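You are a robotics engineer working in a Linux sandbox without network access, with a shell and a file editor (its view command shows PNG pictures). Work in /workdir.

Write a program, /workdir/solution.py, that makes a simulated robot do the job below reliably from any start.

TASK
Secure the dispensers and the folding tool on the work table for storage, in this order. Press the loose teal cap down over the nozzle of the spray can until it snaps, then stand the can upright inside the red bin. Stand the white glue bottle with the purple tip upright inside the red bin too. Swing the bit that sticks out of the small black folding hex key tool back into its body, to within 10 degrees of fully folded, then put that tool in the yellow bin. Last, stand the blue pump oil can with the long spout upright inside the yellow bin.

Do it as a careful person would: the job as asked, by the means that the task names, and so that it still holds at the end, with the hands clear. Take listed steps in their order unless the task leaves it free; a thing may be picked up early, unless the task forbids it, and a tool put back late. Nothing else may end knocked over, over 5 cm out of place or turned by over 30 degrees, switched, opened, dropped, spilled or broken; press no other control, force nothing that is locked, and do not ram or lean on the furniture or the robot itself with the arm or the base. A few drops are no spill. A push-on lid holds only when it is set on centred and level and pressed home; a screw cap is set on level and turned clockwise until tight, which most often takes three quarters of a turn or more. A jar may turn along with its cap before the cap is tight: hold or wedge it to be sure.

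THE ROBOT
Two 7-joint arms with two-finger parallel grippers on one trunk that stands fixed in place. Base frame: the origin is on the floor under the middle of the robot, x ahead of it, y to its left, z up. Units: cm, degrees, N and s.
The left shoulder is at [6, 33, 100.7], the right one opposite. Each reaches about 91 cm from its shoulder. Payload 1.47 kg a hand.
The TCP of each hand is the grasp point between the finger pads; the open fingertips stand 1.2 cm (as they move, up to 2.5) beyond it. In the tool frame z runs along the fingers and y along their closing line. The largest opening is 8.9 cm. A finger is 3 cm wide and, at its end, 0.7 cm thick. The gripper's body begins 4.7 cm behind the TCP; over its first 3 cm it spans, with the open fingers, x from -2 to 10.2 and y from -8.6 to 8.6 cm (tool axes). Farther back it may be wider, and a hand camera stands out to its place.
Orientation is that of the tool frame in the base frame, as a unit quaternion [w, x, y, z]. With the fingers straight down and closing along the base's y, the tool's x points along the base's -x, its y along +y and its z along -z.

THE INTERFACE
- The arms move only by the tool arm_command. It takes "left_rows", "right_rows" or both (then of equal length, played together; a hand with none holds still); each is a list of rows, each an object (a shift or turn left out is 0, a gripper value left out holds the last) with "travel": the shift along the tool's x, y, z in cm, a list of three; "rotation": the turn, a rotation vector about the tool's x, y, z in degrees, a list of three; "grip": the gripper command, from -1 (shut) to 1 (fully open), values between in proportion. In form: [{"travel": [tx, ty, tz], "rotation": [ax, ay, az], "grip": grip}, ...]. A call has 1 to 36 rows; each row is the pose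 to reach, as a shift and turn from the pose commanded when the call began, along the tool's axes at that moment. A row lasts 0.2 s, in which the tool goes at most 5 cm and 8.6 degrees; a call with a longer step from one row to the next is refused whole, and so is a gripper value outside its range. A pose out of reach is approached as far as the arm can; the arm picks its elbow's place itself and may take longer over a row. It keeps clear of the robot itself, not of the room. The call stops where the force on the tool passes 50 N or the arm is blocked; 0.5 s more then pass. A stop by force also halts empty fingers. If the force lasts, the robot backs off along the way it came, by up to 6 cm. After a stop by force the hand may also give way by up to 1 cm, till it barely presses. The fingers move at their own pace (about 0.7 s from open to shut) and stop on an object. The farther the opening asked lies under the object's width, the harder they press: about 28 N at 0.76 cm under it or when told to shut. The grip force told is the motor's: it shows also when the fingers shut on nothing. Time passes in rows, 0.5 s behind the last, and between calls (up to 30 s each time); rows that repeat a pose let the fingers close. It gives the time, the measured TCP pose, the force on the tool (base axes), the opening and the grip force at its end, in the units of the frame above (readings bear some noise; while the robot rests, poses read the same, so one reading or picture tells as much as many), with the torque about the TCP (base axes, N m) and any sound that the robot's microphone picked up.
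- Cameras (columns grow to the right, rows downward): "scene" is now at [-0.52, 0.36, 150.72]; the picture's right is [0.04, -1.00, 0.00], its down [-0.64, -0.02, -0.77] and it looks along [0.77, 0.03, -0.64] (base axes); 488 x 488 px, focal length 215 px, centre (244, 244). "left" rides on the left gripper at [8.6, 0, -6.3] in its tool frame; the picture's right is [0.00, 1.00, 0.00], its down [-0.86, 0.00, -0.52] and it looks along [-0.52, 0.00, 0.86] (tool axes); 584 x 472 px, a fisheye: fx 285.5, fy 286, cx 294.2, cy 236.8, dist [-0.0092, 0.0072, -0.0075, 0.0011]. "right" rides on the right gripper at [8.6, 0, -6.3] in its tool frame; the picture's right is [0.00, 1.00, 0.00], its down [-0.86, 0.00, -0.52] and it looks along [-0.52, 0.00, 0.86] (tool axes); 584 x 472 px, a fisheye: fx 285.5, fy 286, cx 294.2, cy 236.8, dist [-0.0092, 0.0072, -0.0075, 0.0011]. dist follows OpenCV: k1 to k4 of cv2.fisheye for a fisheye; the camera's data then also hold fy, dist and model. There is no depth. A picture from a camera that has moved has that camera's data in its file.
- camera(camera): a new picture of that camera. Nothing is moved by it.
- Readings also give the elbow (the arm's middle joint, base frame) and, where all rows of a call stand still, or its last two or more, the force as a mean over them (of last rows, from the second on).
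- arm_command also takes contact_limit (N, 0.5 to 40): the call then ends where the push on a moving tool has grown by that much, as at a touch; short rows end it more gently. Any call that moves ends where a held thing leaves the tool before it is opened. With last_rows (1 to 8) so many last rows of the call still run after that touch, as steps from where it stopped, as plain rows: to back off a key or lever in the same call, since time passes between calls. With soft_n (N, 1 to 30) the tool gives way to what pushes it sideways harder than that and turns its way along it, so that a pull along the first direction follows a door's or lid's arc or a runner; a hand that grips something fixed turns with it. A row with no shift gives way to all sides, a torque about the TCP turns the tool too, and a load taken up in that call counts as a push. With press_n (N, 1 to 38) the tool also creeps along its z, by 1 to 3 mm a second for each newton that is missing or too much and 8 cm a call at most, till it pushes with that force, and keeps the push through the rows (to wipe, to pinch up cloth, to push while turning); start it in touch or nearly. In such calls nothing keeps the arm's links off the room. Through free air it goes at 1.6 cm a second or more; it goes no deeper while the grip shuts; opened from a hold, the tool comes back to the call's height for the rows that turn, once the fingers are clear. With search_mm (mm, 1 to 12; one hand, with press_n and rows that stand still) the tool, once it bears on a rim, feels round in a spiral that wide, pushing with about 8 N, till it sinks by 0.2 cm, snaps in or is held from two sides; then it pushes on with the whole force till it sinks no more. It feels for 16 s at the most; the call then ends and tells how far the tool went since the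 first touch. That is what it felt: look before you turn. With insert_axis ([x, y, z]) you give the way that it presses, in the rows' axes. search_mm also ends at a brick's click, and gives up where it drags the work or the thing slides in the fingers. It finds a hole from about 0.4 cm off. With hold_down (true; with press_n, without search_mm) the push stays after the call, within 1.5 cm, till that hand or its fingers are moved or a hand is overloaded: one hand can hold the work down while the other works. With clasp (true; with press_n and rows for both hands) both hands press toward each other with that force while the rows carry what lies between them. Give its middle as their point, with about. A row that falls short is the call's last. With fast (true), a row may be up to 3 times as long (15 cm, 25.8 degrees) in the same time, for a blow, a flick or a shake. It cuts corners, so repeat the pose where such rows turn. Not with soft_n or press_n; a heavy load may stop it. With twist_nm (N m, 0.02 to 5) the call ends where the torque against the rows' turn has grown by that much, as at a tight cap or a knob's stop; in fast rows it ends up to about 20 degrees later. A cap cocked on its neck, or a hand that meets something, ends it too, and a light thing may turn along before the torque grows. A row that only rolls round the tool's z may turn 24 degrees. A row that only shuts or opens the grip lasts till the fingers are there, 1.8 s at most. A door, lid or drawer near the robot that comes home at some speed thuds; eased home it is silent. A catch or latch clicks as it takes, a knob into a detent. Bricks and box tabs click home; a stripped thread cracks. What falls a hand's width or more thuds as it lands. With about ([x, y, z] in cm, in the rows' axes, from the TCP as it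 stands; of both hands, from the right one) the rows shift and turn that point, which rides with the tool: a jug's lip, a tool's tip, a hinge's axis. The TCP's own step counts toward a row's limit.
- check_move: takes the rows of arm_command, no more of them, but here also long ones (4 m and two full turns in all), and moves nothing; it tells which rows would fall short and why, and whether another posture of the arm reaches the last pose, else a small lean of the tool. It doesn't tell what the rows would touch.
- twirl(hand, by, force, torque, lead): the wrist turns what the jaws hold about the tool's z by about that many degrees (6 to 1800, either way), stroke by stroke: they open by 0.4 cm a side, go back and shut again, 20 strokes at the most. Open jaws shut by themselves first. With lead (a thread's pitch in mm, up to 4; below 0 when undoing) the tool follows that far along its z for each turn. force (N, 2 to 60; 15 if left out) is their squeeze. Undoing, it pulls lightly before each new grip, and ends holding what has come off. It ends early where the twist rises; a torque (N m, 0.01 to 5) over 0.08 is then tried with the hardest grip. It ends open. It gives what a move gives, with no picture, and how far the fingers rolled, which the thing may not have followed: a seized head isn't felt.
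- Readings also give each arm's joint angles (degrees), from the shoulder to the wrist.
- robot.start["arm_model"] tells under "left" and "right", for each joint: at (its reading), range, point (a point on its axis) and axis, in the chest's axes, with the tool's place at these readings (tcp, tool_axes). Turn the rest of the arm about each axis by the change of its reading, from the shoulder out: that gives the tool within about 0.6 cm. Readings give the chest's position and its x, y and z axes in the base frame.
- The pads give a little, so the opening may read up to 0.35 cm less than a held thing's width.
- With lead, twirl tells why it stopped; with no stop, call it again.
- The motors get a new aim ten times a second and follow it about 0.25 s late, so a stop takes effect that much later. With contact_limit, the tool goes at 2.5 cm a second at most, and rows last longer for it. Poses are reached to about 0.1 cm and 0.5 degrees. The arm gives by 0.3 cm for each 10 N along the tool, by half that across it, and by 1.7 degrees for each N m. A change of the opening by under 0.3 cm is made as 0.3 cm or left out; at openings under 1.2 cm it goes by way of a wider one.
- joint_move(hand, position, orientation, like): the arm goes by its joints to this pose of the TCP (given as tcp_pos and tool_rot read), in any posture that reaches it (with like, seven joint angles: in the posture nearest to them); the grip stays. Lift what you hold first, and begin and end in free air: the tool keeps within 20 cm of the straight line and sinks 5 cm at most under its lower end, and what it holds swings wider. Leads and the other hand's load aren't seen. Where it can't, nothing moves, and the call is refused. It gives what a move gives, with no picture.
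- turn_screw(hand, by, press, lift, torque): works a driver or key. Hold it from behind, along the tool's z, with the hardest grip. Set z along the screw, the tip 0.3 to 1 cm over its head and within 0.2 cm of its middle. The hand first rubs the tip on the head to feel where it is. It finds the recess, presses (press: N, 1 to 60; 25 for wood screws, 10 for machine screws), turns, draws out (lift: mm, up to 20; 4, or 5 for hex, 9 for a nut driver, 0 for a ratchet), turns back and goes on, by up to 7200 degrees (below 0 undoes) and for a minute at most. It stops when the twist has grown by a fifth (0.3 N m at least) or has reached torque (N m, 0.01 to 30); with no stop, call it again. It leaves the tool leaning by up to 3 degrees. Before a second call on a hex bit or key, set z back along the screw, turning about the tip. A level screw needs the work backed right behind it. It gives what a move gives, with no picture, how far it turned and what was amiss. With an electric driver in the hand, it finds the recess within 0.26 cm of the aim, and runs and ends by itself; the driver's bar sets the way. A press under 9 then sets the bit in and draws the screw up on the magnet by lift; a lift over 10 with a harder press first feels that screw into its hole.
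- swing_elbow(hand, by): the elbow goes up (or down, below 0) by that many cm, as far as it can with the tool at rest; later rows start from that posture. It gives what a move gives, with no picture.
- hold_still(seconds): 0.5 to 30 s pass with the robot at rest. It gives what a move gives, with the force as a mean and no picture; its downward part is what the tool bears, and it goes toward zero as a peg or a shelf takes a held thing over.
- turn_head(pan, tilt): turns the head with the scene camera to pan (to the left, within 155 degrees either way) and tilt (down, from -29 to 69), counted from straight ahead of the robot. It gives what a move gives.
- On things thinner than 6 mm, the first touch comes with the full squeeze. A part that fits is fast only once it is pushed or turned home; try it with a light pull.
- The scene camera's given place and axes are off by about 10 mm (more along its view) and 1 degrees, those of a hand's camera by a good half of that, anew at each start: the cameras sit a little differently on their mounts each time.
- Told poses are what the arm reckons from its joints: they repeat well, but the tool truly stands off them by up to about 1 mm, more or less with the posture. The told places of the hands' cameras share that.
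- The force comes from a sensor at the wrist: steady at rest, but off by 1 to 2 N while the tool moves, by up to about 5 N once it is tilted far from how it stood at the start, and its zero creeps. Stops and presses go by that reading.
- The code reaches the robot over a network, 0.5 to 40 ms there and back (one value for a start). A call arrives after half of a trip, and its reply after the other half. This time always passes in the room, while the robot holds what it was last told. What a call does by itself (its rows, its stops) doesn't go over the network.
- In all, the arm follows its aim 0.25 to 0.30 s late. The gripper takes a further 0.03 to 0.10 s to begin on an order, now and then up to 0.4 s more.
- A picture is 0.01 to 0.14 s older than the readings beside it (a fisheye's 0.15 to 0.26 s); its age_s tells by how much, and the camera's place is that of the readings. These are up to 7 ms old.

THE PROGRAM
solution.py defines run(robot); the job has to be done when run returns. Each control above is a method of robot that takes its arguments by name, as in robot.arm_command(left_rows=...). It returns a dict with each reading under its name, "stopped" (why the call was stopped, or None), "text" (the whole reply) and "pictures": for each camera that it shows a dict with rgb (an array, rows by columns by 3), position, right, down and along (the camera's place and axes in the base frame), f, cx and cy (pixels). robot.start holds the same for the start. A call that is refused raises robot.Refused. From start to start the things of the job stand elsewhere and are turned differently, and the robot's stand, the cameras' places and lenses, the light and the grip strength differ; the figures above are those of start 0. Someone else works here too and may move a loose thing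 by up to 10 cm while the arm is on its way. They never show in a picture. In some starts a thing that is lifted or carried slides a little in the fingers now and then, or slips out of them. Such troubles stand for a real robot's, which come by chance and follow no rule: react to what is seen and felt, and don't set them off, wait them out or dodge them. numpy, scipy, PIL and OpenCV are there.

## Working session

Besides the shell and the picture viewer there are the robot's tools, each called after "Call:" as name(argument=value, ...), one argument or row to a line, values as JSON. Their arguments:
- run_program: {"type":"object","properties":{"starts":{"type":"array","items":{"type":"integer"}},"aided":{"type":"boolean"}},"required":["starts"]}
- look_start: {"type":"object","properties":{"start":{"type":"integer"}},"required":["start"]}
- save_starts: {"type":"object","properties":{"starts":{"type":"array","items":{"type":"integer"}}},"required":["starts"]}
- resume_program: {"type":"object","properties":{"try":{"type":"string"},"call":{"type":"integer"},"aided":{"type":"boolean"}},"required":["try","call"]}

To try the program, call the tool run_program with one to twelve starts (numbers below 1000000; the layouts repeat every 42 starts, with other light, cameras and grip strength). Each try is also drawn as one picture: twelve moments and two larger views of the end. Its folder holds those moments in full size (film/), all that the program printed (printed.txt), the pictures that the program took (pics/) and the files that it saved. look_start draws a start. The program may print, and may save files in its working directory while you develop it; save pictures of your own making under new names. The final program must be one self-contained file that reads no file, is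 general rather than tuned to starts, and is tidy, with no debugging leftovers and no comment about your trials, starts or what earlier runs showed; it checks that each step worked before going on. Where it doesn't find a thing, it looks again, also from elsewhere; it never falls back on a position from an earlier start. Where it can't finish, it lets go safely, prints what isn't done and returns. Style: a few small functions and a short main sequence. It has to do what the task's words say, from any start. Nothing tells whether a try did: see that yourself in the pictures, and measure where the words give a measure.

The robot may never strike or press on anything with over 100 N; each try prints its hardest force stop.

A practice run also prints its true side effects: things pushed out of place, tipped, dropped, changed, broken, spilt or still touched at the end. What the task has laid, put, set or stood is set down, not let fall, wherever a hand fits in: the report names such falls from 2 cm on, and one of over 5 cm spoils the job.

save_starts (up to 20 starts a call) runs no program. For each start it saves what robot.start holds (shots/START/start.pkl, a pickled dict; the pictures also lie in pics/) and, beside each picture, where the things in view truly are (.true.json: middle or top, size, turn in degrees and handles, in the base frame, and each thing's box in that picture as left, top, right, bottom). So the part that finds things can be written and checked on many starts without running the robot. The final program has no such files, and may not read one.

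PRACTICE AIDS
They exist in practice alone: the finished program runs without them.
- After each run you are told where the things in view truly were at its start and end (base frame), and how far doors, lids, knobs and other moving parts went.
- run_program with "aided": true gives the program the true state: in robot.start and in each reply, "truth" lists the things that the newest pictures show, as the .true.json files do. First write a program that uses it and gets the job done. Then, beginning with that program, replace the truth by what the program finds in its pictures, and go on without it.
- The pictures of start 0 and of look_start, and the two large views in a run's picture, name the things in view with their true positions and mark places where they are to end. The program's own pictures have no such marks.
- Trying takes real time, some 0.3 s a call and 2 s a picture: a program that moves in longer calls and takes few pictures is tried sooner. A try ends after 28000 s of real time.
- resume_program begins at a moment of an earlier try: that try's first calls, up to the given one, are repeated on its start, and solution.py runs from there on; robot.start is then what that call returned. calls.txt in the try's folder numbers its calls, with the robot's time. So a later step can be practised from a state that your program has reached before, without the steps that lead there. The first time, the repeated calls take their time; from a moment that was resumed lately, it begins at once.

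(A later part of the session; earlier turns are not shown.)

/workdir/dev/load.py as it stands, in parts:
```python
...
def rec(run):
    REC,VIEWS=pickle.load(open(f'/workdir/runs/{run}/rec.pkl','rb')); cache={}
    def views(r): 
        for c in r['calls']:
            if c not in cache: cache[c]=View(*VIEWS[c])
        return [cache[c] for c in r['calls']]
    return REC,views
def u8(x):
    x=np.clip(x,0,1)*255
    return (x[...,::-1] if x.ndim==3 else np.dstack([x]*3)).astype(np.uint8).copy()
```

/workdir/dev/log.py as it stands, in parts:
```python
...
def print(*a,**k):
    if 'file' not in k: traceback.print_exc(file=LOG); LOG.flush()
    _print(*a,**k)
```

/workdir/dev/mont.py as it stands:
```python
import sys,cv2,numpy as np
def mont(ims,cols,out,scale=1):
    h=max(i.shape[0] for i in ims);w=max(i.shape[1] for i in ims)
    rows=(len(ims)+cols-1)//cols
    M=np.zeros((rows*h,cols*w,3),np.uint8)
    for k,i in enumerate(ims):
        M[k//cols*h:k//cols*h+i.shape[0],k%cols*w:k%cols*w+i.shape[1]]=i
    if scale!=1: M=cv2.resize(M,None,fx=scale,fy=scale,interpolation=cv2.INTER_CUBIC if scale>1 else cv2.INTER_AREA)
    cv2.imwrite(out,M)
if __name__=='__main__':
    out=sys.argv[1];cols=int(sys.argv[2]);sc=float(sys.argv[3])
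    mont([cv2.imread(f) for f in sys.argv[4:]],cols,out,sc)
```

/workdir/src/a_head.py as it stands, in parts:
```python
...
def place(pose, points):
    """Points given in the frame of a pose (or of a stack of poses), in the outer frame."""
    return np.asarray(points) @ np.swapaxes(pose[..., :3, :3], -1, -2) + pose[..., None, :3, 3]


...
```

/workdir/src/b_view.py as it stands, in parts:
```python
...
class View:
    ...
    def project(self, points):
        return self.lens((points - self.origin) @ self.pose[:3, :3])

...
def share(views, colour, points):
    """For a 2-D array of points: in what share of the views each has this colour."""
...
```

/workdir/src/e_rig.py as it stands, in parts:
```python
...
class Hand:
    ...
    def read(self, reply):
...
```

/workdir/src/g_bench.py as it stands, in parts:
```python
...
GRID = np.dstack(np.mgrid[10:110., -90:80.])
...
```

```bash
cd /workdir; sed -n '/see tool n2/,$p' runs/049_start114/log.txt | head -130 | cut -c1-190
```

```text
[179 242s]   see tool n2 q 0.84 [39.39 16.81 71.5 ] face 1.46/0.23 yaw -160 tilt 0 bit 1.09 keys 0.05 tbit 178.0 moved 0.1 err [-0.31  0.21] 0.7 ttilt 1
[179 242s] plan tool folding right grasp [7] gap 1.4 (7s)
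[185 257s]   see tool n1 q 0.67 [39.95 16.49 71.5 ] face 1.93/0.35 yaw -160 tilt 0 bit 1.49 keys 0.07 tbit 178.0 moved 0.6 err [ 0.25 -0.11] 0.6 ttilt 1
[187 262s] grab r [40.03 17.03 74.69] w 4.13 F [ 0.9 -0.5  0.8] q [ 67  37 -11 112 -55  14  92] (0s)
[187 262s]   hold tool r w 4.13 F [ 0.9 -0.5  0.8] z -0.02
[188 263s]   hold tool r w 4.13 F [ 0.6 -1.  -1.1] z 2.8
[188 263s] pick r [40.06 17.03 77.51] w 4.13 F [ 0.6 -1.  -1.1] q [ 65  33  -9 113 -52  17  87] (0s)
[188 263s]   way tool rows 17 high 0 top 5 x 13/21/21 m 10
[189 266s]   !! arm_command stopped in row 10 (right hand): the held thing left the tool 
[189 266s]   hold tool r w 0.0 F [-0.7  0.5  0.2] z 3.23
[190 267s]   let_go tool w 0.0 z 3.23 at [40.07 15.27]
[192 270s] carry raised Lost('the tool is not in the fingers')
[192 270s] fold raised Lost('the tool is not in the fingers')
[199 278s]   see yellow bin n2 q 0.79 [36.06 51.26 71.5 ] face 0.87/0.00 yaw 172 tilt 0 moved 0.1 err [-0.14 -0.04] 0.7 ttilt 0
[205 283s]   see tool n2 q 0.84 [38.65 15.94 71.5 ] face 0.93/0.25 yaw 161 tilt 0 bit 0.57 keys 0.07 tbit 170.7 moved 0.9 err [-0.15  0.14] 3.6 ttilt 1
[205 283s] plan tool folding right grasp [7] gap 3.0 (4s)
[211 296s]   see tool n1 q 0.70 [39.03 15.52 71.5 ] face 0.98/0.27 yaw 156 tilt 0 bit 0.48 keys 0.10 tbit 170.7 moved 0.6 err [ 0.23 -0.28] -1.3 ttilt 1
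[213 301s] grab r [39.35 15.69 74.68] w 4.13 F [-0.2 -0.1  0.5] q [ 66  41  -2 100 -43  44 117] (0s)
[213 301s]   hold tool r w 4.13 F [-0.2 -0.1  0.5] z -0.03
[214 302s]   hold tool r w 4.13 F [-0.3  0.  -1.4] z 2.86
[214 302s] pick r [39.27 15.74 77.57] w 4.13 F [-0.3  0.  -1.4] q [ 65  37  -1 101 -42  47 114] (0s)
[214 302s]   way tool rows 11 high 0 top 4 x 14/21/21 m 13
[215 305s]   !! arm_command stopped in row 9 (right hand): the held thing left the tool; 
[215 305s]   hold tool r w 0.0 F [-1.3  0.9 -0.2] z 2.75
[216 306s]   let_go tool w 0.0 z 2.74 at [45.8  14.41]
[218 310s] carry raised Lost('the tool is not in the fingers')
[218 310s] fold raised Lost('the tool is not in the fingers')
[225 318s]   see yellow bin n2 q 0.78 [36.07 51.34 71.5 ] face 0.87/0.00 yaw 172 tilt 0 moved 0.1 err [-0.13  0.04] 0.8 ttilt 0
[231 323s]   see tool n2 q 0.73 [44.33 16.24 71.5 ] face 1.18/0.27 yaw 130 tilt 0 bit 0.79 keys 0.10 tbit 172.6 moved 1.7 err [-0.17  0.24] 0.7 ttilt 1
[231 323s]   see tool on edge n2 q 0.53 [60.35 21.68 71.5 ] face 0.15/0.07 yaw -123 tilt 0  
[231 323s]   see fallen tool n2 q 0.53 lean 90 ttilt 1 err [15.85  5.68  0.95]
[231 323s] plan tool folding right grasp [7] gap 3.0 (5s)
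[237 337s]   see tool n1 q 0.70 [44.63 15.57 71.5 ] face 1.03/0.41 yaw 130 tilt 0 bit 0.53 keys 0.13 tbit 172.6 moved 0.7 err [ 0.13 -0.43] 1.2 ttilt 1
[239 342s] grab r [44.79 15.75 74.76] w 4.08 F [-0.8  1.   0.2] q [ 61  55   0  73 -31  67 127] (0s)
[239 342s]   hold tool r w 4.08 F [-0.8  1.   0.2] z 0.05
[240 344s]   hold tool r w 4.08 F [-1.   0.6 -1.5] z 2.76
[240 344s] pick r [44.76 15.68 77.47] w 4.08 F [-1.   0.6 -1.5] q [ 61  52   0  74 -30  69 126] (0s)
[240 344s]   way tool rows 6 high 0 top 3 x 20/21/21 m 13
[241 346s]   hold tool r w 4.08 F [-1.3  1.  -1.6] z 2.79
[241 346s] carry r [46.19 14.3  77.5 ] w 4.08 F [-1.3  1.  -1.6] q [ 59  63  -2  52 -20  86 138] (0s)
[242 348s]   way tool rows 11 high 7 top 14 x 24/25/21 m 16
[243 350s]   hold tool r w 4.08 F [ 0.6 -1.2 -1.6] z 9.46
[243 350s] carry r [46.78 12.07 84.17] w 4.08 F [ 0.6 -1.2 -1.6] q [ 18  30  27 107  19  35 101] (0s)
[245 360s]   sweep at [46.   15.   82.91] pitch 57 yaw 105
[252 382s]   hold tool r w 4.08 F [ 0.6 -1.2 -1.6] z 9.46
[252 382s] fold True bit 0.0 keys [6.8, 6.5, 6.8, 8.0, 8.0] depth [np.float64(1.52)] (0s)
[252 382s]   way tool rows 12 high 4 top 14 x 22/25/21 m 15
[253 383s]   !! arm_command stopped in row 4 (right hand): the held thing left the tool; thud
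[253 383s]   hold tool r w 0.0 F [ 0.5 -0.4 -0.3] z 7.93
[254 384s]   let_go tool w 0.0 z 6.49 at [50.85 12.55]
[256 387s] carry raised Lost('the tool is not in the fingers')
[256 387s] set_down raised Lost('the tool is not in the fingers')
[256 387s] put_aside raised Lost('the tool is not in the fingers')
[263 396s]   see yellow bin n2 q 0.83 [36.07 51.29 71.5 ] face 0.86/0.00 yaw 172 tilt 0 moved 0.1 err [-0.13 -0.01] 0.7 ttilt 0
[269 402s]   see tool n2 q 0.70 [50.68 29.72 71.5 ] face 0.62/0.49 yaw 106 tilt 0 bit 0.01 keys 0.27 tbit -0.0 moved 14.7 err [-0.02  0.32] -1.4 ttilt 179
[269 402s]   see tool on edge n2 q 0.48 [60.23 21.78 71.5 ] face 0.15/0.10 yaw -125 tilt 0  
[269 402s]   see fallen tool n2 q 0.48 lean 90 ttilt 179 err [ 9.53 -7.62  0.95]
[269 402s] plan tool homes left grasp [7] gap 2.2 (4s)
[274 414s]   see tool n1 q 0.51 [50.7  29.03 71.5 ] face 1.18/0.72 yaw -72 tilt 0 bit 0.03 keys 0.46 tbit -0.0 moved 0.7 err [-0.   -0.37] -179.2 ttilt 179
[281 422s]   see tool n2 q 0.78 [50.55 29.45 71.5 ] face 0.59/0.49 yaw -73 tilt 0 bit 0.02 keys 0.29 tbit -0.0 moved 0.3 err [-0.15  0.05] 179.9 ttilt 179
[281 422s]   see tool on edge n2 q 0.51 [50.49 29.57 71.5 ] face 0.35/0.35 yaw -55 tilt 0  
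[281 422s]   see fallen tool n2 q 0.51 lean 90 ttilt 179 err [-0.21  0.17  0.95]
[281 422s] grab raised Lost('the tool is not where it was seen')
[281 422s] pick raised Lost('the tool is not where it was seen')
[287 428s]   see yellow bin n2 q 0.78 [36.06 51.31 71.5 ] face 0.87/0.00 yaw 172 tilt 0 moved 0.0 err [-0.14  0.01] 0.8 ttilt 0
[293 433s]   see tool n2 q 0.80 [50.64 29.63 71.5 ] face 0.52/0.50 yaw -76 tilt 0 bit 0.01 keys 0.28 tbit -0.0 moved 0.2 err [-0.06  0.23] 177.3 ttilt 179
[293 433s]   see tool on edge n2 q 0.48 [60.4 21.7 71.5] face 0.11/0.09 yaw -126 tilt 0  
[293 433s]   see fallen tool n2 q 0.48 lean 90 ttilt 179 err [ 9.7  -7.7   0.95]
[293 433s] plan tool homes left grasp [7] gap 3.0 (3s)
[298 445s]   see tool n1 q 0.65 [50.5  29.54 71.5 ] face 1.03/0.70 yaw -73 tilt 0 bit 0.03 keys 0.55 tbit -0.0 moved 0.2 err [-0.2   0.14] 179.6 ttilt 179
[300 450s] grab raised Lost('something is in the way to the tool')
[300 450s] pick raised Lost('something is in the way to the tool')
[306 457s]   see yellow bin n2 q 0.78 [36.06 51.3  71.5 ] face 0.87/0.00 yaw 172 tilt 0 moved 0.0 err [-0.14  0.  ] 0.8 ttilt 0
[312 464s]   see tool n2 q 0.81 [50.48 29.62 71.5 ] face 0.57/0.51 yaw -73 tilt 0 bit 0.01 keys 0.32 tbit -0.0 moved 0.2 err [-0.22  0.22] 179.8 ttilt 179
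[312 464s] plan tool homes left grasp [5] gap 2.7 (4s)
[317 474s]   see tool n1 q 0.64 [50.69 29.14 71.5 ] face 0.82/0.74 yaw -75 tilt 0 bit 0.01 keys 0.37 tbit -0.0 moved 0.5 err [-0.01 -0.26] 178.3 ttilt 179
[319 480s] grab raised Lost('something is in the way to the tool')
[319 480s] pick raised Lost('something is in the way to the tool')
[325 487s]   see yellow bin n2 q 0.80 [36.07 51.28 71.5 ] face 0.87/0.00 yaw 172 tilt 0 moved 0.0 err [-0.13 -0.02] 0.6 ttilt 0
[331 493s]   see tool n2 q 0.82 [50.49 29.56 71.5 ] face 0.58/0.50 yaw -73 tilt 0 bit 0.02 keys 0.31 tbit -0.0 moved 0.1 err [-0.21  0.16] -179.9 ttilt 179
[331 493s] plan tool homes left grasp [6] gap 3.0 (4s)
[336 504s]   see tool n1 q 0.66 [50.43 29.67 71.5 ] face 0.85/0.75 yaw -73 tilt 0 bit 0.02 keys 0.46 tbit -0.0 moved 0.1 err [-0.27  0.27] 179.8 ttilt 179
[338 510s] grab raised Lost('something is in the way to the tool')
[338 510s] pick raised Lost('something is in the way to the tool')
[344 517s]   see yellow bin n2 q 0.79 [36.05 51.29 71.5 ] face 0.87/0.00 yaw 172 tilt 0 moved 0.0 err [-0.15 -0.01] 0.8 ttilt 0
[350 522s]   see tool n2 q 0.83 [50.66 29.63 71.5 ] face 0.53/0.50 yaw -75 tilt 0 bit 0.02 keys 0.28 tbit -0.0 moved 0.2 err [-0.04  0.23] 177.5 ttilt 179
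[350 522s] plan tool homes left grasp [7] gap 3.0 (4s)
[355 534s]   see tool n1 q 0.65 [50.46 29.66 71.5 ] face 1.05/0.70 yaw -73 tilt 0 bit 0.03 keys 0.58 tbit -0.0 moved 0.2 err [-0.24  0.26] 179.8 ttilt 179
[357 539s] grab raised Lost('something is in the way to the tool')
[357 539s] pick raised Lost('something is in the way to the tool')
[363 547s]   see yellow bin n2 q 0.80 [36.06 51.3  71.5 ] face 0.87/0.00 yaw 172 tilt 0 moved 0.0 err [-0.14 -0.  ] 0.7 ttilt 0
[369 552s]   see tool n2 q 0.82 [50.52 29.6  71.5 ] face 0.55/0.49 yaw -73 tilt 0 bit 0.01 keys 0.31 tbit -0.0 moved 0.1 err [-0.18  0.2 ] 179.5 ttilt 179
[369 552s] plan tool homes left grasp [5] gap 2.7 (4s)
[374 564s]   see tool n1 q 0.63 [50.66 29.11 71.5 ] face 0.92/0.75 yaw -74 tilt 0 bit 0.02 keys 0.38 tbit -0.0 moved 0.5 err [-0.04 -0.29] 179.3 ttilt 179
[376 569s] grab raised Lost('something is in the way to the tool')
[376 569s] pick raised Lost('something is in the way to the tool')
[382 576s]   see yellow bin n2 q 0.82 [36.1  51.39 71.5 ] face 0.86/0.00 yaw 171 tilt 0 moved 0.1 err [-0.1   0.09] 0.1 ttilt 0
[388 581s]   see tool n2 q 0.78 [50.63 29.59 71.5 ] face 0.52/0.50 yaw -75 tilt 0 bit 0.01 keys 0.29 tbit -0.0 moved 0.1 err [-0.07  0.19] 177.5 ttilt 179
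[388 581s]   see tool on edge n2 q 0.57 [50.52 29.5  71.5 ] face 0.35/0.34 yaw 126 tilt 0  
[388 581s]   see fallen tool n2 q 0.57 lean 90 ttilt 179 err [-0.18  0.1   0.95]
[388 581s] plan tool homes left grasp [7] gap 3.0 (3s)
[393 592s]   see tool n1 q 0.64 [50.53 29.2  71.5 ] face 0.96/0.60 yaw -72 tilt 0 bit 0.03 keys 0.46 tbit -0.0 moved 0.4 err [-0.17 -0.2 ] -179.4 ttilt 179
[395 597s] grab raised Lost('something is in the way to the tool')
[395 597s] pick raised Lost('something is in the way to the tool')
[401 604s]   see yellow bin n2 q 0.82 [36.07 51.27 71.5 ] face 0.87/0.00 yaw 172 tilt 0 moved 0.1 err [-0.13 -0.03] 0.7 ttilt 0
[407 610s]   see tool n2 q 0.80 [50.57 29.66 71.5 ] face 0.54/0.50 yaw -75 tilt 0 bit 0.01 keys 0.30 tbit -0.0 moved 0.1 err [-0.13  0.26] 178.4 ttilt 179
[407 610s]   see tool on edge n2 q 0.51 [50.51 29.56 71.5 ] face 0.38/0.36 yaw -55 tilt 0  
[407 610s]   see fallen tool n2 q 0.51 lean 90 ttilt 179 err [-0.19  0.16  0.95]
[407 610s] plan tool homes left grasp [4] gap 2.1 (4s)
[412 621s]   see tool n1 q 0.63 [50.57 29.07 71.5 ] face 0.75/0.69 yaw -73 tilt 0 bit 0.01 keys 0.31 tbit -0.0 moved 0.6 err [-0.13 -0.33] -179.6 ttilt 179
[414 626s] grab raised Lost('something is in the way to the tool')
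[414 626s] pick raised Lost('something is in the way to the tool')
[420 632s]   see yellow bin n2 q 0.81 [36.1  51.41 71.5 ] face 0.87/0.00 yaw 171 tilt 0 moved 0.1 err [-0.1   0.11] 0.2 ttilt 0
[426 638s]   see tool n2 q 0.81 [50.69 29.54 71.5 ] face 0.57/0.49 yaw -76 tilt 0 bit 0.01 keys 0.30 tbit -0.0 moved 0.2 err [-0.01  0.14] 177.0 ttilt 179
[426 638s] plan tool homes left grasp [7] gap 3.0 (4s)
[431 650s]   see tool n1 q 0.63 [50.44 29.63 71.5 ] face 0.94/0.64 yaw -73 tilt 0 bit 0.02 keys 0.52 tbit -0.0 moved 0.3 err [-0.26  0.23] 179.9 ttilt 179
[433 654s] grab raised Lost('something is in the way to the tool')
[433 654s] pick raised Lost('something is in the way to the tool')
[439 662s]   see yellow bin n2 q 0.83 [36.07 51.31 71.5 ] face 0.87/0.00 yaw 172 tilt 0 moved 0.1 err [-0.13  0.01] 0.6 ttilt 0
[445 668s]   see tool n2 q 0.83 [50.54 29.5  71.5 ] face 0.58/0.53 yaw -74 tilt 0 bit 0.02 keys 0.31 tbit -0.0 moved 0.2 err [-0.16  0.1 ] 179.4 ttilt 179
[445 668s] plan tool homes left grasp [5] gap 2.8 (3s)
[450 678s]   see tool n1 q 0.65 [50.63 29.17 71.5 ] face 0.83/0.75 yaw -74 tilt 0 bit 0.02 keys 0.36 tbit -0.0 moved 0.3 err [-0.07 -0.23] 178.7 ttilt 179
[452 684s] grab raised Lost('something is in the way to the tool')
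[452 684s] pick raised Lost('something is in the way to the tool')
[458 691s]   see yellow bin n2 q 0.78 [36.05 51.28 71.5 ] face 0.87/0.00 yaw 172 tilt 0 moved 0.0 err [-0.15 -0.02] 0.8 ttilt 0
[464 696s]   see tool n2 q 0.85 [50.67 29.62 71.5 ] face 0.51/0.50 yaw -75 tilt 0 bit 0.01 keys 0.28 tbit -0.0 moved 0.2 err [-0.03  0.22] 177.7 ttilt 179
[464 696s] plan tool homes left grasp [7] gap 3.0 (3s)
[469 708s]   see tool n1 q 0.66 [50.6  29.18 71.5 ] face 1.18/0.69 yaw -73 tilt 0 bit 0.02 keys 0.51 tbit -0.0 moved 0.4 err [-0.1  -0.22] 179.7 ttilt 179
[471 712s] grab raised Lost('something is in the way to the tool')
[471 712s] pick raised Lost('something is in the way to the tool')
```

```bash
cd /workdir && sed -n '/see oil can n2/,$p' runs/049_start134/log.txt | head -40 | cut -c1-190; echo ......; sed -n '/see tool n2/,$p' runs/049_start140/log.txt | head -70 | cut -c1-190
```

```text
[248 389s]   see oil can n2 q 0.79 [ 63.42 -59.2   71.59] face 0.84/0.04 yaw -102 tilt 1 moved 0.3 err [-0.18  0.11] 1.8 ttilt 0
[248 389s]   see fallen oil can n2 q 0.77 lean 1 ttilt 0 err [-0.17  0.04 -0.17]
[248 389s] plan oil can homes NONE (1s)
[248 389s] plan oil can onward_spots right grasp [6] gap 3.0 (4s)
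[249 400s]   !! joint_move stopped (right hand): the arm was blocked; the commanded pos 
[251 403s]   !! arm_command stopped in row 3 (right hand): the arm was blocked; the comm 
[252 405s]   !! arm_command stopped in row 4 (right hand): the arm was blocked (hand on  
[258 411s]   see oil can n2 q 0.76 [ 63.36 -59.3   71.59] face 0.79/0.04 yaw -102 tilt 1 moved 0.1 err [-0.24  0.02] 1.9 ttilt 0
[258 411s]   see fallen oil can n2 q 0.78 lean 1 ttilt 0 err [-0.22  0.02 -0.19]
[258 411s] grab raised Lost('the oil can is not where it was seen')
[258 411s] pick raised Lost('the oil can is not where it was seen')
[265 423s]   see yellow bin n2 q 0.83 [67.27 42.36 71.59] face 0.58/0.00 yaw 121 tilt 0 moved 0.0 err [-0.13  0.16] 0.3 ttilt 0
[272 432s]   see oil can n2 q 0.77 [ 63.41 -59.31  71.59] face 0.81/0.04 yaw -102 tilt 1 moved 0.1 err [-0.19  0.  ] 1.7 ttilt 0
[272 432s]   see fallen oil can n2 q 0.76 lean 0 ttilt 0 err [-0.16  0.02 -0.24]
[272 432s] plan oil can homes NONE (1s)
[272 432s] plan oil can onward_spots right grasp [6] gap 3.0 (4s)
[273 444s]   !! joint_move stopped (right hand): the arm was blocked; the commanded pos 
[275 446s]   !! arm_command stopped in row 3 (right hand): the arm was blocked; the comm 
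[276 447s]   !! arm_command stopped in row 3 (right hand): the arm was blocked (hand on  
[282 453s]   see oil can n2 q 0.79 [ 63.43 -59.35  71.59] face 0.84/0.04 yaw -102 tilt 1 moved 0.0 err [-0.17 -0.03] 1.8 ttilt 0
[282 453s]   see fallen oil can n2 q 0.79 lean 1 ttilt 0 err [-0.18  0.02 -0.1 ]
[282 453s] grab raised Lost('the oil can is not where it was seen')
[282 453s] pick raised Lost('the oil can is not where it was seen')
[289 468s]   see yellow bin n2 q 0.82 [67.28 42.34 71.59] face 0.57/0.00 yaw 121 tilt 0 moved 0.0 err [-0.12  0.14] 0.4 ttilt 0
[296 476s]   see oil can n2 q 0.78 [ 63.43 -59.32  71.59] face 0.88/0.04 yaw -104 tilt 0 moved 0.0 err [-0.17 -0.01] 0.3 ttilt 0
[296 476s]   see fallen oil can n2 q 0.75 lean 0 ttilt 0 err [-0.19 -0.01 -0.23]
[296 476s] plan oil can homes NONE (1s)
[296 476s] plan oil can onward_spots right grasp [6] gap 3.0 (4s)
[297 488s]   !! joint_move stopped (right hand): the arm was blocked (hand on something 
[299 490s]   !! arm_command stopped in row 3 (right hand): the arm was blocked (hand on  
[300 491s]   !! arm_command stopped in row 3 (right hand): the arm was blocked; the comm 
[306 497s]   see oil can n2 q 0.77 [ 63.42 -59.37  71.59] face 0.88/0.04 yaw -103 tilt 1 moved 0.0 err [-0.18 -0.05] 1.2 ttilt 0
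[306 497s]   see fallen oil can n2 q 0.80 lean 1 ttilt 0 err [-0.18  0.01 -0.14]
[306 497s] grab raised Lost('the oil can is not where it was seen')
[306 497s] pick raised Lost('the oil can is not where it was seen')
[313 510s]   see yellow bin n2 q 0.81 [67.27 42.36 71.59] face 0.57/0.00 yaw 121 tilt 0 moved 0.0 err [-0.13  0.16] 0.4 ttilt 0
[320 518s]   see oil can n2 q 0.79 [ 63.42 -59.32  71.59] face 0.85/0.04 yaw -102 tilt 0 moved 0.0 err [-0.18 -0.  ] 1.6 ttilt 0
[320 518s]   see fallen oil can n2 q 0.79 lean 0 ttilt 0 err [-0.18  0.02 -0.19]
[320 518s] plan oil can homes NONE (1s)
[320 518s] plan oil can onward_spots right grasp [6] gap 3.0 (4s)
......
[170 226s]   see tool n2 q 0.88 [72.5  10.4  71.53] face 1.29/0.33 yaw 99 tilt 0 bit 0.80 keys 0.14 tbit 178.0 moved 0.3 err [0.2 0.1] -1.4 ttilt 1
[170 226s] plan tool folding left grasp [7] gap 3.0 (2s)
[175 235s]   see tool n1 q 0.67 [72.47 10.09 71.53] face 2.29/0.30 yaw 100 tilt 0 bit 1.70 keys 0.17 tbit 178.0 moved 0.3 err [ 0.17 -0.21] -0.4 ttilt 1
[177 240s] grab l [72.58  9.77 74.77] w 4.09 F [-0.2 -0.8  0.6] q [ 11  57   2  72  37  46 -95] (0s)
[177 240s]   hold tool l w 4.09 F [-0.2 -0.8  0.6] z 0.03
[178 241s]   hold tool l w 4.09 F [ 0.1 -0.5 -0.9] z 2.75
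[178 241s] pick l [72.61  9.67 77.49] w 4.09 F [ 0.1 -0.5 -0.9] q [ 11  54   2  74  37  47 -94] (0s)
[178 241s]   way tool rows 25 high 0 top 6 x 24/29/14 m 5
[179 247s]   hold tool l w 4.09 F [ 0.3 -0.5 -1.1] z 2.85
[179 247s] carry l [64.11 18.69 77.59] w 4.09 F [ 0.3 -0.5 -1.1] q [ 71  70 -66  91  37  58  78] (0s)
[180 248s]   way tool rows 13 high 9 top 13 x 14/14/14 m 38
[181 252s]   hold tool l w 4.09 F [ 0.  -0.3 -1.5] z 10.03
[181 252s] carry l [64.88 21.07 84.77] w 4.09 F [ 0.  -0.3 -1.5] q [ 27  49 -42  81  64  88  46] (0s)
[183 261s]   sweep at [64.   18.   84.25] pitch 68 yaw -105
[190 283s]   hold tool l w 4.09 F [ 0.  -0.3 -1.5] z 10.03
[190 283s] fold True bit 0.7 keys [0.1, 0.1, 0.1, 0.1, 0.1] depth [np.float64(1.9)] (0s)
[190 283s]   way tool rows 25 high 10 top 17 x 14/17/17 m 11
[191 285s]   !! arm_command stopped in row 6 (left hand): the held thing left the tool;  thud
[191 285s]   hold tool l w 0.0 F [-0.1 -0.1  0.2] z 14.79
[192 286s]   !! hold_still None thud, thud
[192 286s]   let_go tool w 0.0 z 13.38 at [65.59 19.17]
[194 288s] carry raised Lost('the tool is not in the fingers')
[194 288s] set_down raised Lost('the tool is not in the fingers')
[194 288s] put_aside raised Lost('the tool is not in the fingers')
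[200 294s]   see yellow bin n2 q 0.81 [65.99 43.82 71.53] face 0.66/0.00 yaw -75 tilt 0 moved 0.0 err [ 0.09 -0.08] -0.7 ttilt 0
[206 299s]   see tool n2 q 0.41 [48.1   7.09 71.53] face 0.08/0.06 yaw -81 tilt 0 bit 0.03 keys 0.02 tbit 11.5 moved 18.3 err [ 62.5  -17.41] 156.7 ttilt 90
[206 299s]   see tool on edge n2 q 0.47 [79.24 28.26 71.53] face 0.12/0.07 yaw -88 tilt 0  
[206 299s]   see fallen tool n2 q 0.47 lean 90 ttilt 90 err [93.64  3.76 71.58]
[212 305s]   see tool n4 q 0.46 [86.06 16.49 71.53] face 0.09/0.09 yaw -135 tilt 0 bit 0.02 keys 0.05 tbit 11.5 moved 22.6 err [100.46  -8.01] 102.7 ttilt 90
[212 305s]   see tool on edge n4 q 0.53 [81.99 25.71 71.53] face 0.22/0.20 yaw -2 tilt 0  
[212 305s]   see fallen tool n4 q 0.53 lean 90 ttilt 90 err [96.39  1.21 71.58]
[243 338s]   see tool n10 q 0.49 [96.18 54.57 71.53] face 0.10/0.05 yaw -160 tilt 0 bit 0.03 keys 0.04 tbit 11.5 moved 49.7 err [110.58  30.07] 77.6 ttilt 90
[243 338s]   see tool on edge n10 q 0.57 [93.78 42.58 71.53] face 0.04/0.03 yaw -83 tilt 0  
[243 338s]   see fallen tool n10 q 0.57 lean 90 ttilt 90 err [108.18  18.08  71.58]
[250 346s]   see tool n2 q 0.43 [93.73 43.1  71.53] face 0.03/0.05 yaw -86 tilt 0 bit 0.01 keys 0.01 tbit 11.5 moved 1.2 err [108.13  18.6 ] 151.6 ttilt 90
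[250 346s]   see tool on edge n2 q 0.59 [83.92 43.38 71.53] face 0.32/0.19 yaw -8 tilt 0  
[250 346s]   see fallen tool n2 q 0.59 lean 90 ttilt 90 err [98.32 18.88 71.58]
[256 352s]   see tool n4 q 0.47 [96.19 42.21 71.53] face 0.18/0.05 yaw 98 tilt 0 bit 0.04 keys 0.06 tbit 11.5 moved 1.4 err [110.59  17.71] -24.1 ttilt 90
[256 352s]   see tool on edge n4 q 0.56 [83.91 43.37 71.53] face 0.25/0.19 yaw -8 tilt 0  
[256 352s]   see fallen tool n4 q 0.56 lean 90 ttilt 90 err [98.31 18.87 71.58]
Traceback (most recent call last):
  File "solution.py", line 1692, in run
    step(bench)
    ~~~~^^^^^^^
  File "solution.py", line 1637, in stow_tool
    views, pose = bench.locate('tool'), bench.things['tool']
                  ~~~~~~~~~~~~^^^^^^^^
  File "solution.py", line 1108, in locate
    raise Trouble(f'the {name} cannot be found')
<run_path>.Trouble: the tool cannot be found
[257 356s] real 586
```

```bash
cd /workdir && cat > /tmp/t.py <<'E'
exec(open('/workdir/dev/load.py').read())
REC,views=rec('049_start114')
ims=[]
for r in REC:
    if r['name']=='tool' and not r.get('fallen') and r['calls'][-1] in (293,298,317):
        for v in views(r):
            P=r['pose']; c=v.project(place(P,[(0,0,1)]))[0]
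            im=u8(v.picture['rgb']/255.); s=3
            im=cv2.resize(im,None,fx=s,fy=s,interpolation=cv2.INTER_CUBIC)
            im=cv2.getRectSubPix(im,(500,400),tuple(float(k) for k in c*s)); ims.append(im)
ims=ims[-4:]
cv2.imwrite('/tmp/a.png',np.vstack([np.hstack(ims[:2]),np.hstack(ims[2:])]))
E
python3 /tmp/t.py; ls runs/049_start114; sed -n 296,301p runs/049_start114/calls.txt
```

```text
calls.txt
film
film.png
log.txt
pics
printed.txt
rec.pkl
solution.py
296 443.6 s arm_command
297 444.6 s hold_still
298 444.6 s camera
299 447.3 s arm_command
300 449.7 s arm_command
301 453.2 s joint_move
```

View /tmp/a.png

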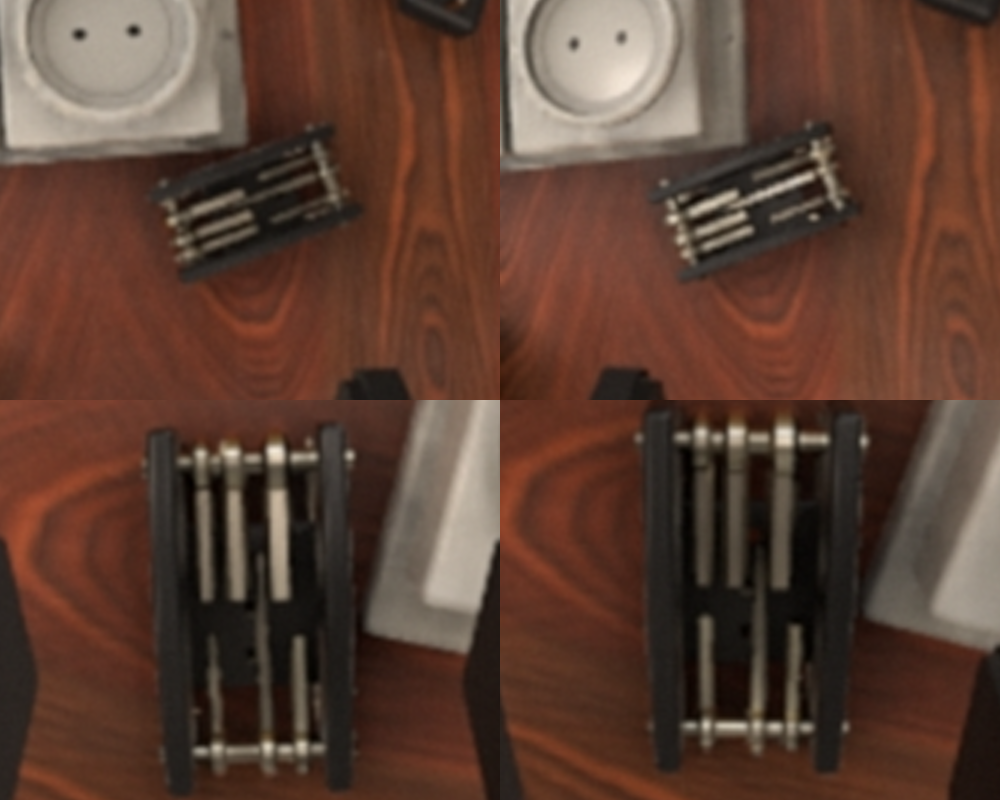

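View /workdir/runs/049_start134/film.png

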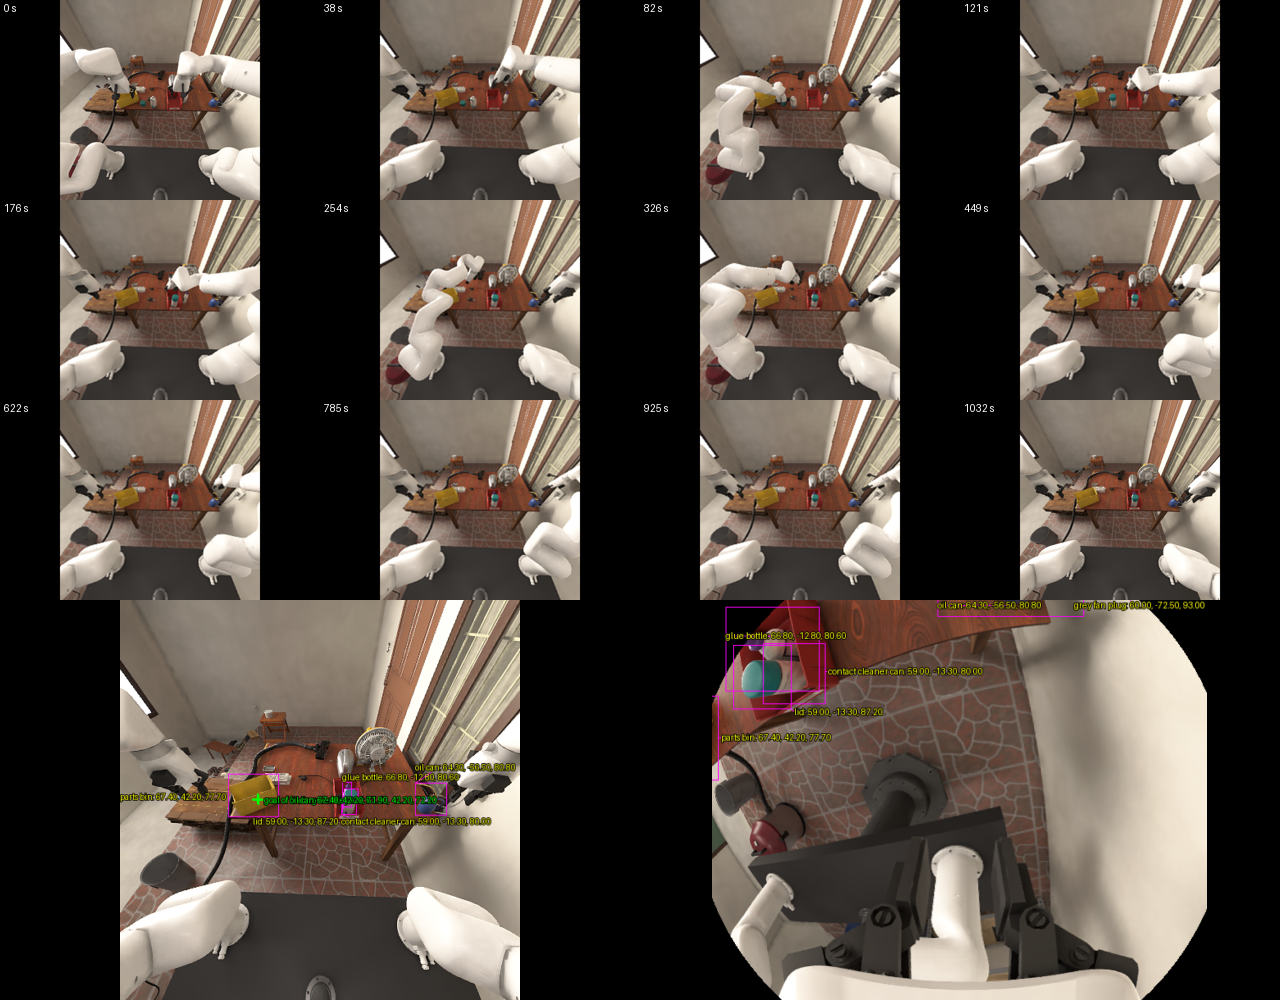

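```bash
cd /workdir && cat > /tmp/t.py <<'E'
exec(open('/workdir/dev/load.py').read())
REC,views=rec('049_start134'); V=views(REC[0]); print(REC[0]['area'])
cv2.imwrite('/tmp/a.png',np.vstack([np.hstack([u8(v.picture['rgb']/255.) for v in V[7:9]]),np.hstack([u8(v.picture['rgb']/255.) for v in (V[9],V[5])])]))
E
python3 /tmp/t.py
```

```text
(np.float64(55.0), np.float64(110.0), np.float64(-84.8), 70)
```

View /tmp/a.png

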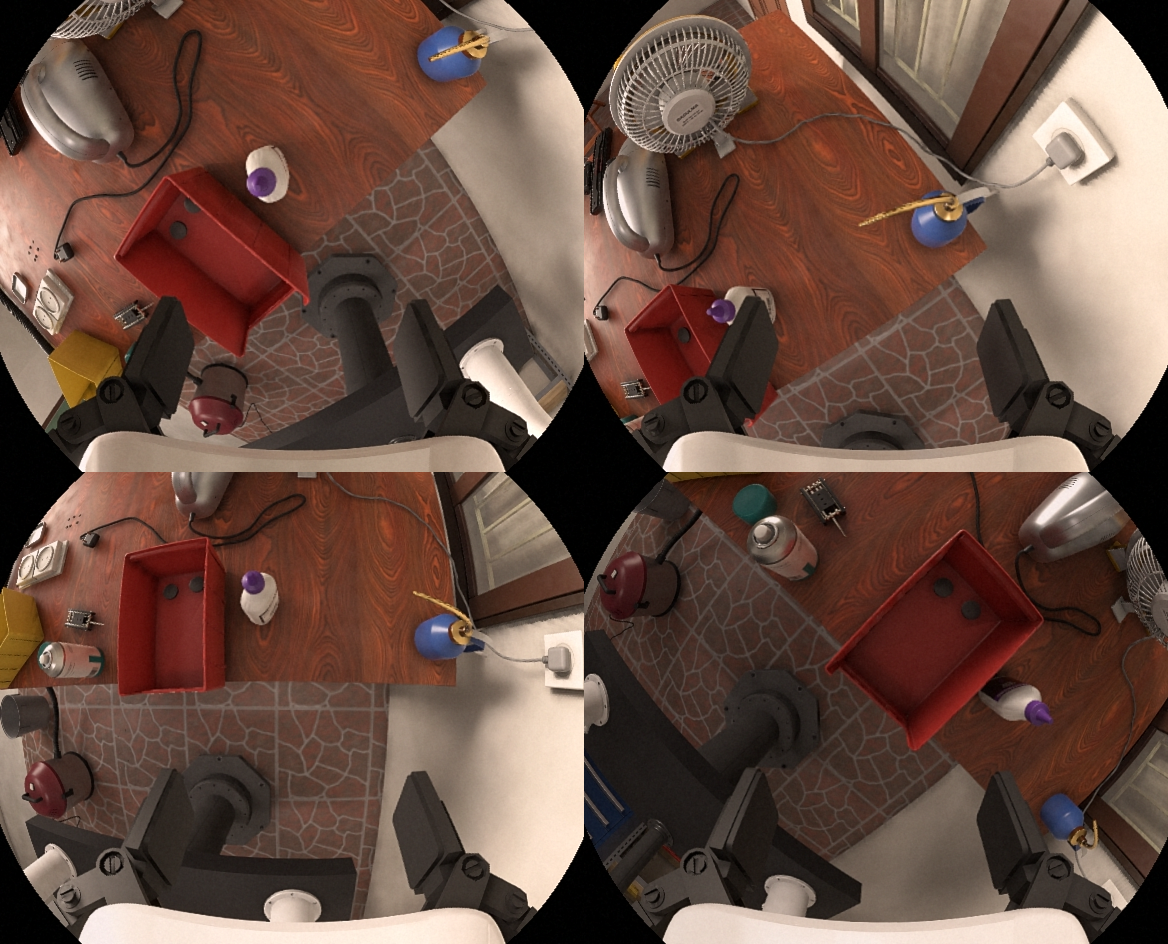

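```bash
cd /workdir && cat > dev/t_top.py <<'E'
exec(open('/workdir/dev/load.py').read())
out={}
for d in sorted(glob.glob('/workdir/runs/0[3456]*_start*/rec.pkl')):
    run=d.split('/')[-2]
    try: REC,views=rec(run)
    except Exception as e: continue
    if not REC or len(REC[0]['calls'])!=10 or REC[0].get('fallen') or run=='035_start12': continue
    r=REC[0]; V=views(r)
    x, y = GRID.transpose(2, 0, 1)
    out[run]=([share(V, t, np.dstack([x, y, 0 * x + r['height']])).astype(np.float16) for t in ('wood','rich wood')],r['area'])
pickle.dump(out,open('/tmp/tops.pkl','wb')); print(len(out))
E
python3 dev/t_top.py
cat > /tmp/t.py <<'E'
exec(open('/workdir/dev/x.py').read())
out=pickle.load(open('/tmp/tops.pkl','rb'))
x, y = GRID.transpose(2, 0, 1)
ims=[]
for r in ['049_start134','049_start133','043_start92','040_start42','036_start58','048_start132','047_start110','049_start137','049_start140','042_start70']:
    (w,rich),a=out[r]; print(r,a)
    ims.append(np.vstack([np.uint8(255*np.clip(s.astype(float),0,1))[::-1,:60][:,::-1] for s in (w,rich)]))
cv2.imwrite('/tmp/a.png',cv2.resize(np.vstack([np.hstack(ims[:5]),np.hstack(ims[5:])]),None,fx=3,fy=3,interpolation=cv2.INTER_NEAREST))
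E
python3 /tmp/t.py
```

```text
115
049_start134 (np.float64(55.0), np.float64(110.0), np.float64(-84.8), 70)
049_start133 (np.float64(55.0), np.float64(110.0), np.float64(-71.0), 70)
043_start92 (np.float64(55.0), np.float64(110.0), np.float64(-71.0), 70)
040_start42 (np.float64(55.0), np.float64(110.0), np.float64(-76.0), 70)
036_start58 (np.float64(44.0), np.float64(99.0), np.float64(-78.0), 70)
048_start132 (np.float64(31.0), np.float64(86.0), np.float64(0.0), 70)
047_start110 (np.float64(56.0), np.float64(111.0), np.float64(-63.0), 70)
049_start137 (np.float64(51.0), np.float64(106.0), np.float64(-75.0), 70)
049_start140 (np.float64(50.0), np.float64(105.0), np.float64(-67.0), 70)
042_start70 (np.float64(45.0), np.float64(100.0), np.float64(-66.0), 70)
```

View /tmp/a.png

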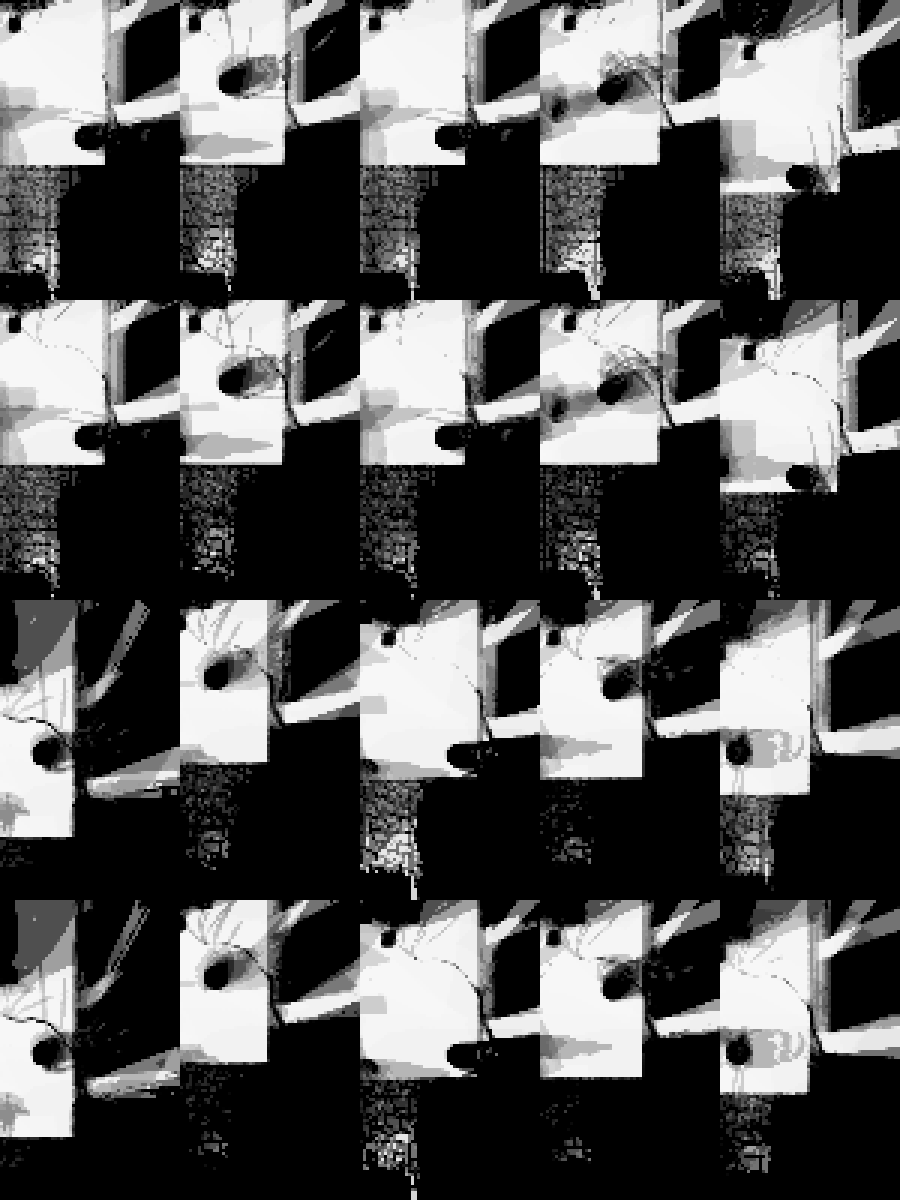

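```bash
cd /workdir && cat > /tmp/t.py <<'E'
exec(open('/workdir/dev/x.py').read())
out=pickle.load(open('/tmp/tops.pkl','rb'))
x, y = GRID.transpose(2, 0, 1)
L={}
for r,((w,rich),a) in out.items():
    k=int(r.split('start')[1].split('_')[0])%42
    p=(w.astype(float)**3)[(x[:,0]>a[0])&(x[:,0]<a[0]+55)].mean(0)
    d=np.convolve(p,[1,1,1,0,-1,-1,-1],'same')/3; d[:3]=0
    ys=y[0]; m=ys<0
    i=np.argmax(d*m); second=(d*m*(abs(ys-ys[i])>4)).max()
    L.setdefault(k,[]).append(f'{ys[i]:.0f}({d[i]:.2f},{second:.2f})')
for k in sorted(L): print(k,*L[k])
E
python3 /tmp/t.py
```

```text
0 -70(0.51,0.14) -70(0.39,0.13) -70(0.52,0.13) -70(0.48,0.13)
1 -70(0.57,0.16) -70(0.57,0.17) -70(0.56,0.19) -70(0.56,0.20) -70(0.52,0.18) -69(0.56,0.16)
2 -65(0.66,0.10) -65(0.55,0.09) -65(0.50,0.10) -65(0.67,0.10)
3 -65(0.63,0.13) -65(0.46,0.22) -65(0.76,0.12) -65(0.60,0.12)
4 -60(0.58,0.11) -60(0.66,0.11) -60(0.55,0.11)
5 -65(0.60,0.11) -65(0.61,0.12) -64(0.48,0.12) -64(0.50,0.12) -65(0.58,0.12)
6 -55(0.69,0.17) -55(0.68,0.16) -55(0.64,0.16) -55(0.57,0.17) -55(0.64,0.15) -55(0.65,0.15)
7 -65(0.56,0.17) -64(0.59,0.17) -65(0.67,0.18) -65(0.57,0.16)
8 -65(0.54,0.19) -65(0.48,0.15) -65(0.46,0.17)
9 -65(0.71,0.14) -65(0.53,0.12) -64(0.55,0.12) -65(0.70,0.12)
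10 -70(0.58,0.13) -70(0.52,0.13) -70(0.59,0.13) -70(0.54,0.11)
11 -70(0.37,0.15) -70(0.37,0.17) -70(0.52,0.14) -69(0.48,0.16)
12 -65(0.49,0.20) -65(0.62,0.19) -65(0.48,0.19) -65(0.57,0.19)
13 -65(0.51,0.16) -65(0.50,0.14) -65(0.50,0.15) -65(0.55,0.15)
14 -65(0.51,0.16) -65(0.64,0.15) -65(0.53,0.15) -65(0.64,0.18)
15 -65(0.57,0.11) -65(0.51,0.13)
16 -70(0.49,0.14) -70(0.33,0.15) -69(0.47,0.13)
17 -60(0.65,0.14) -60(0.62,0.12) -60(0.67,0.12)
18 -60(0.53,0.15) -60(0.54,0.16) -60(0.58,0.14) -60(0.62,0.13)
19 -55(0.60,0.17) -55(0.60,0.17) -55(0.60,0.15) -54(0.59,0.16)
20 -60(0.67,0.11) -60(0.66,0.11) -59(0.61,0.11)
21 -65(0.50,0.17) -65(0.65,0.18) -65(0.65,0.18) -65(0.47,0.17)
22 -65(0.55,0.13) -65(0.61,0.13)
23 -65(0.73,0.13) -65(0.67,0.13)
24 -70(0.57,0.18) -70(0.60,0.19)
25 -70(0.42,0.14) -70(0.46,0.14) -70(0.45,0.14)
26 -60(0.66,0.12) -60(0.66,0.12) -60(0.67,0.12) -60(0.71,0.12) -60(0.67,0.12) -60(0.68,0.11)
27 -60(0.49,0.12) -60(0.56,0.10)
28 -60(0.70,0.09) -60(0.67,0.10) -60(0.68,0.10) -60(0.75,0.09)
29 -65(0.74,0.18) -65(0.60,0.15)
30 -60(0.60,0.10) -59(0.58,0.14) -60(0.56,0.12) -60(0.56,0.12)
31 -65(0.57,0.20) -65(0.53,0.19)
```

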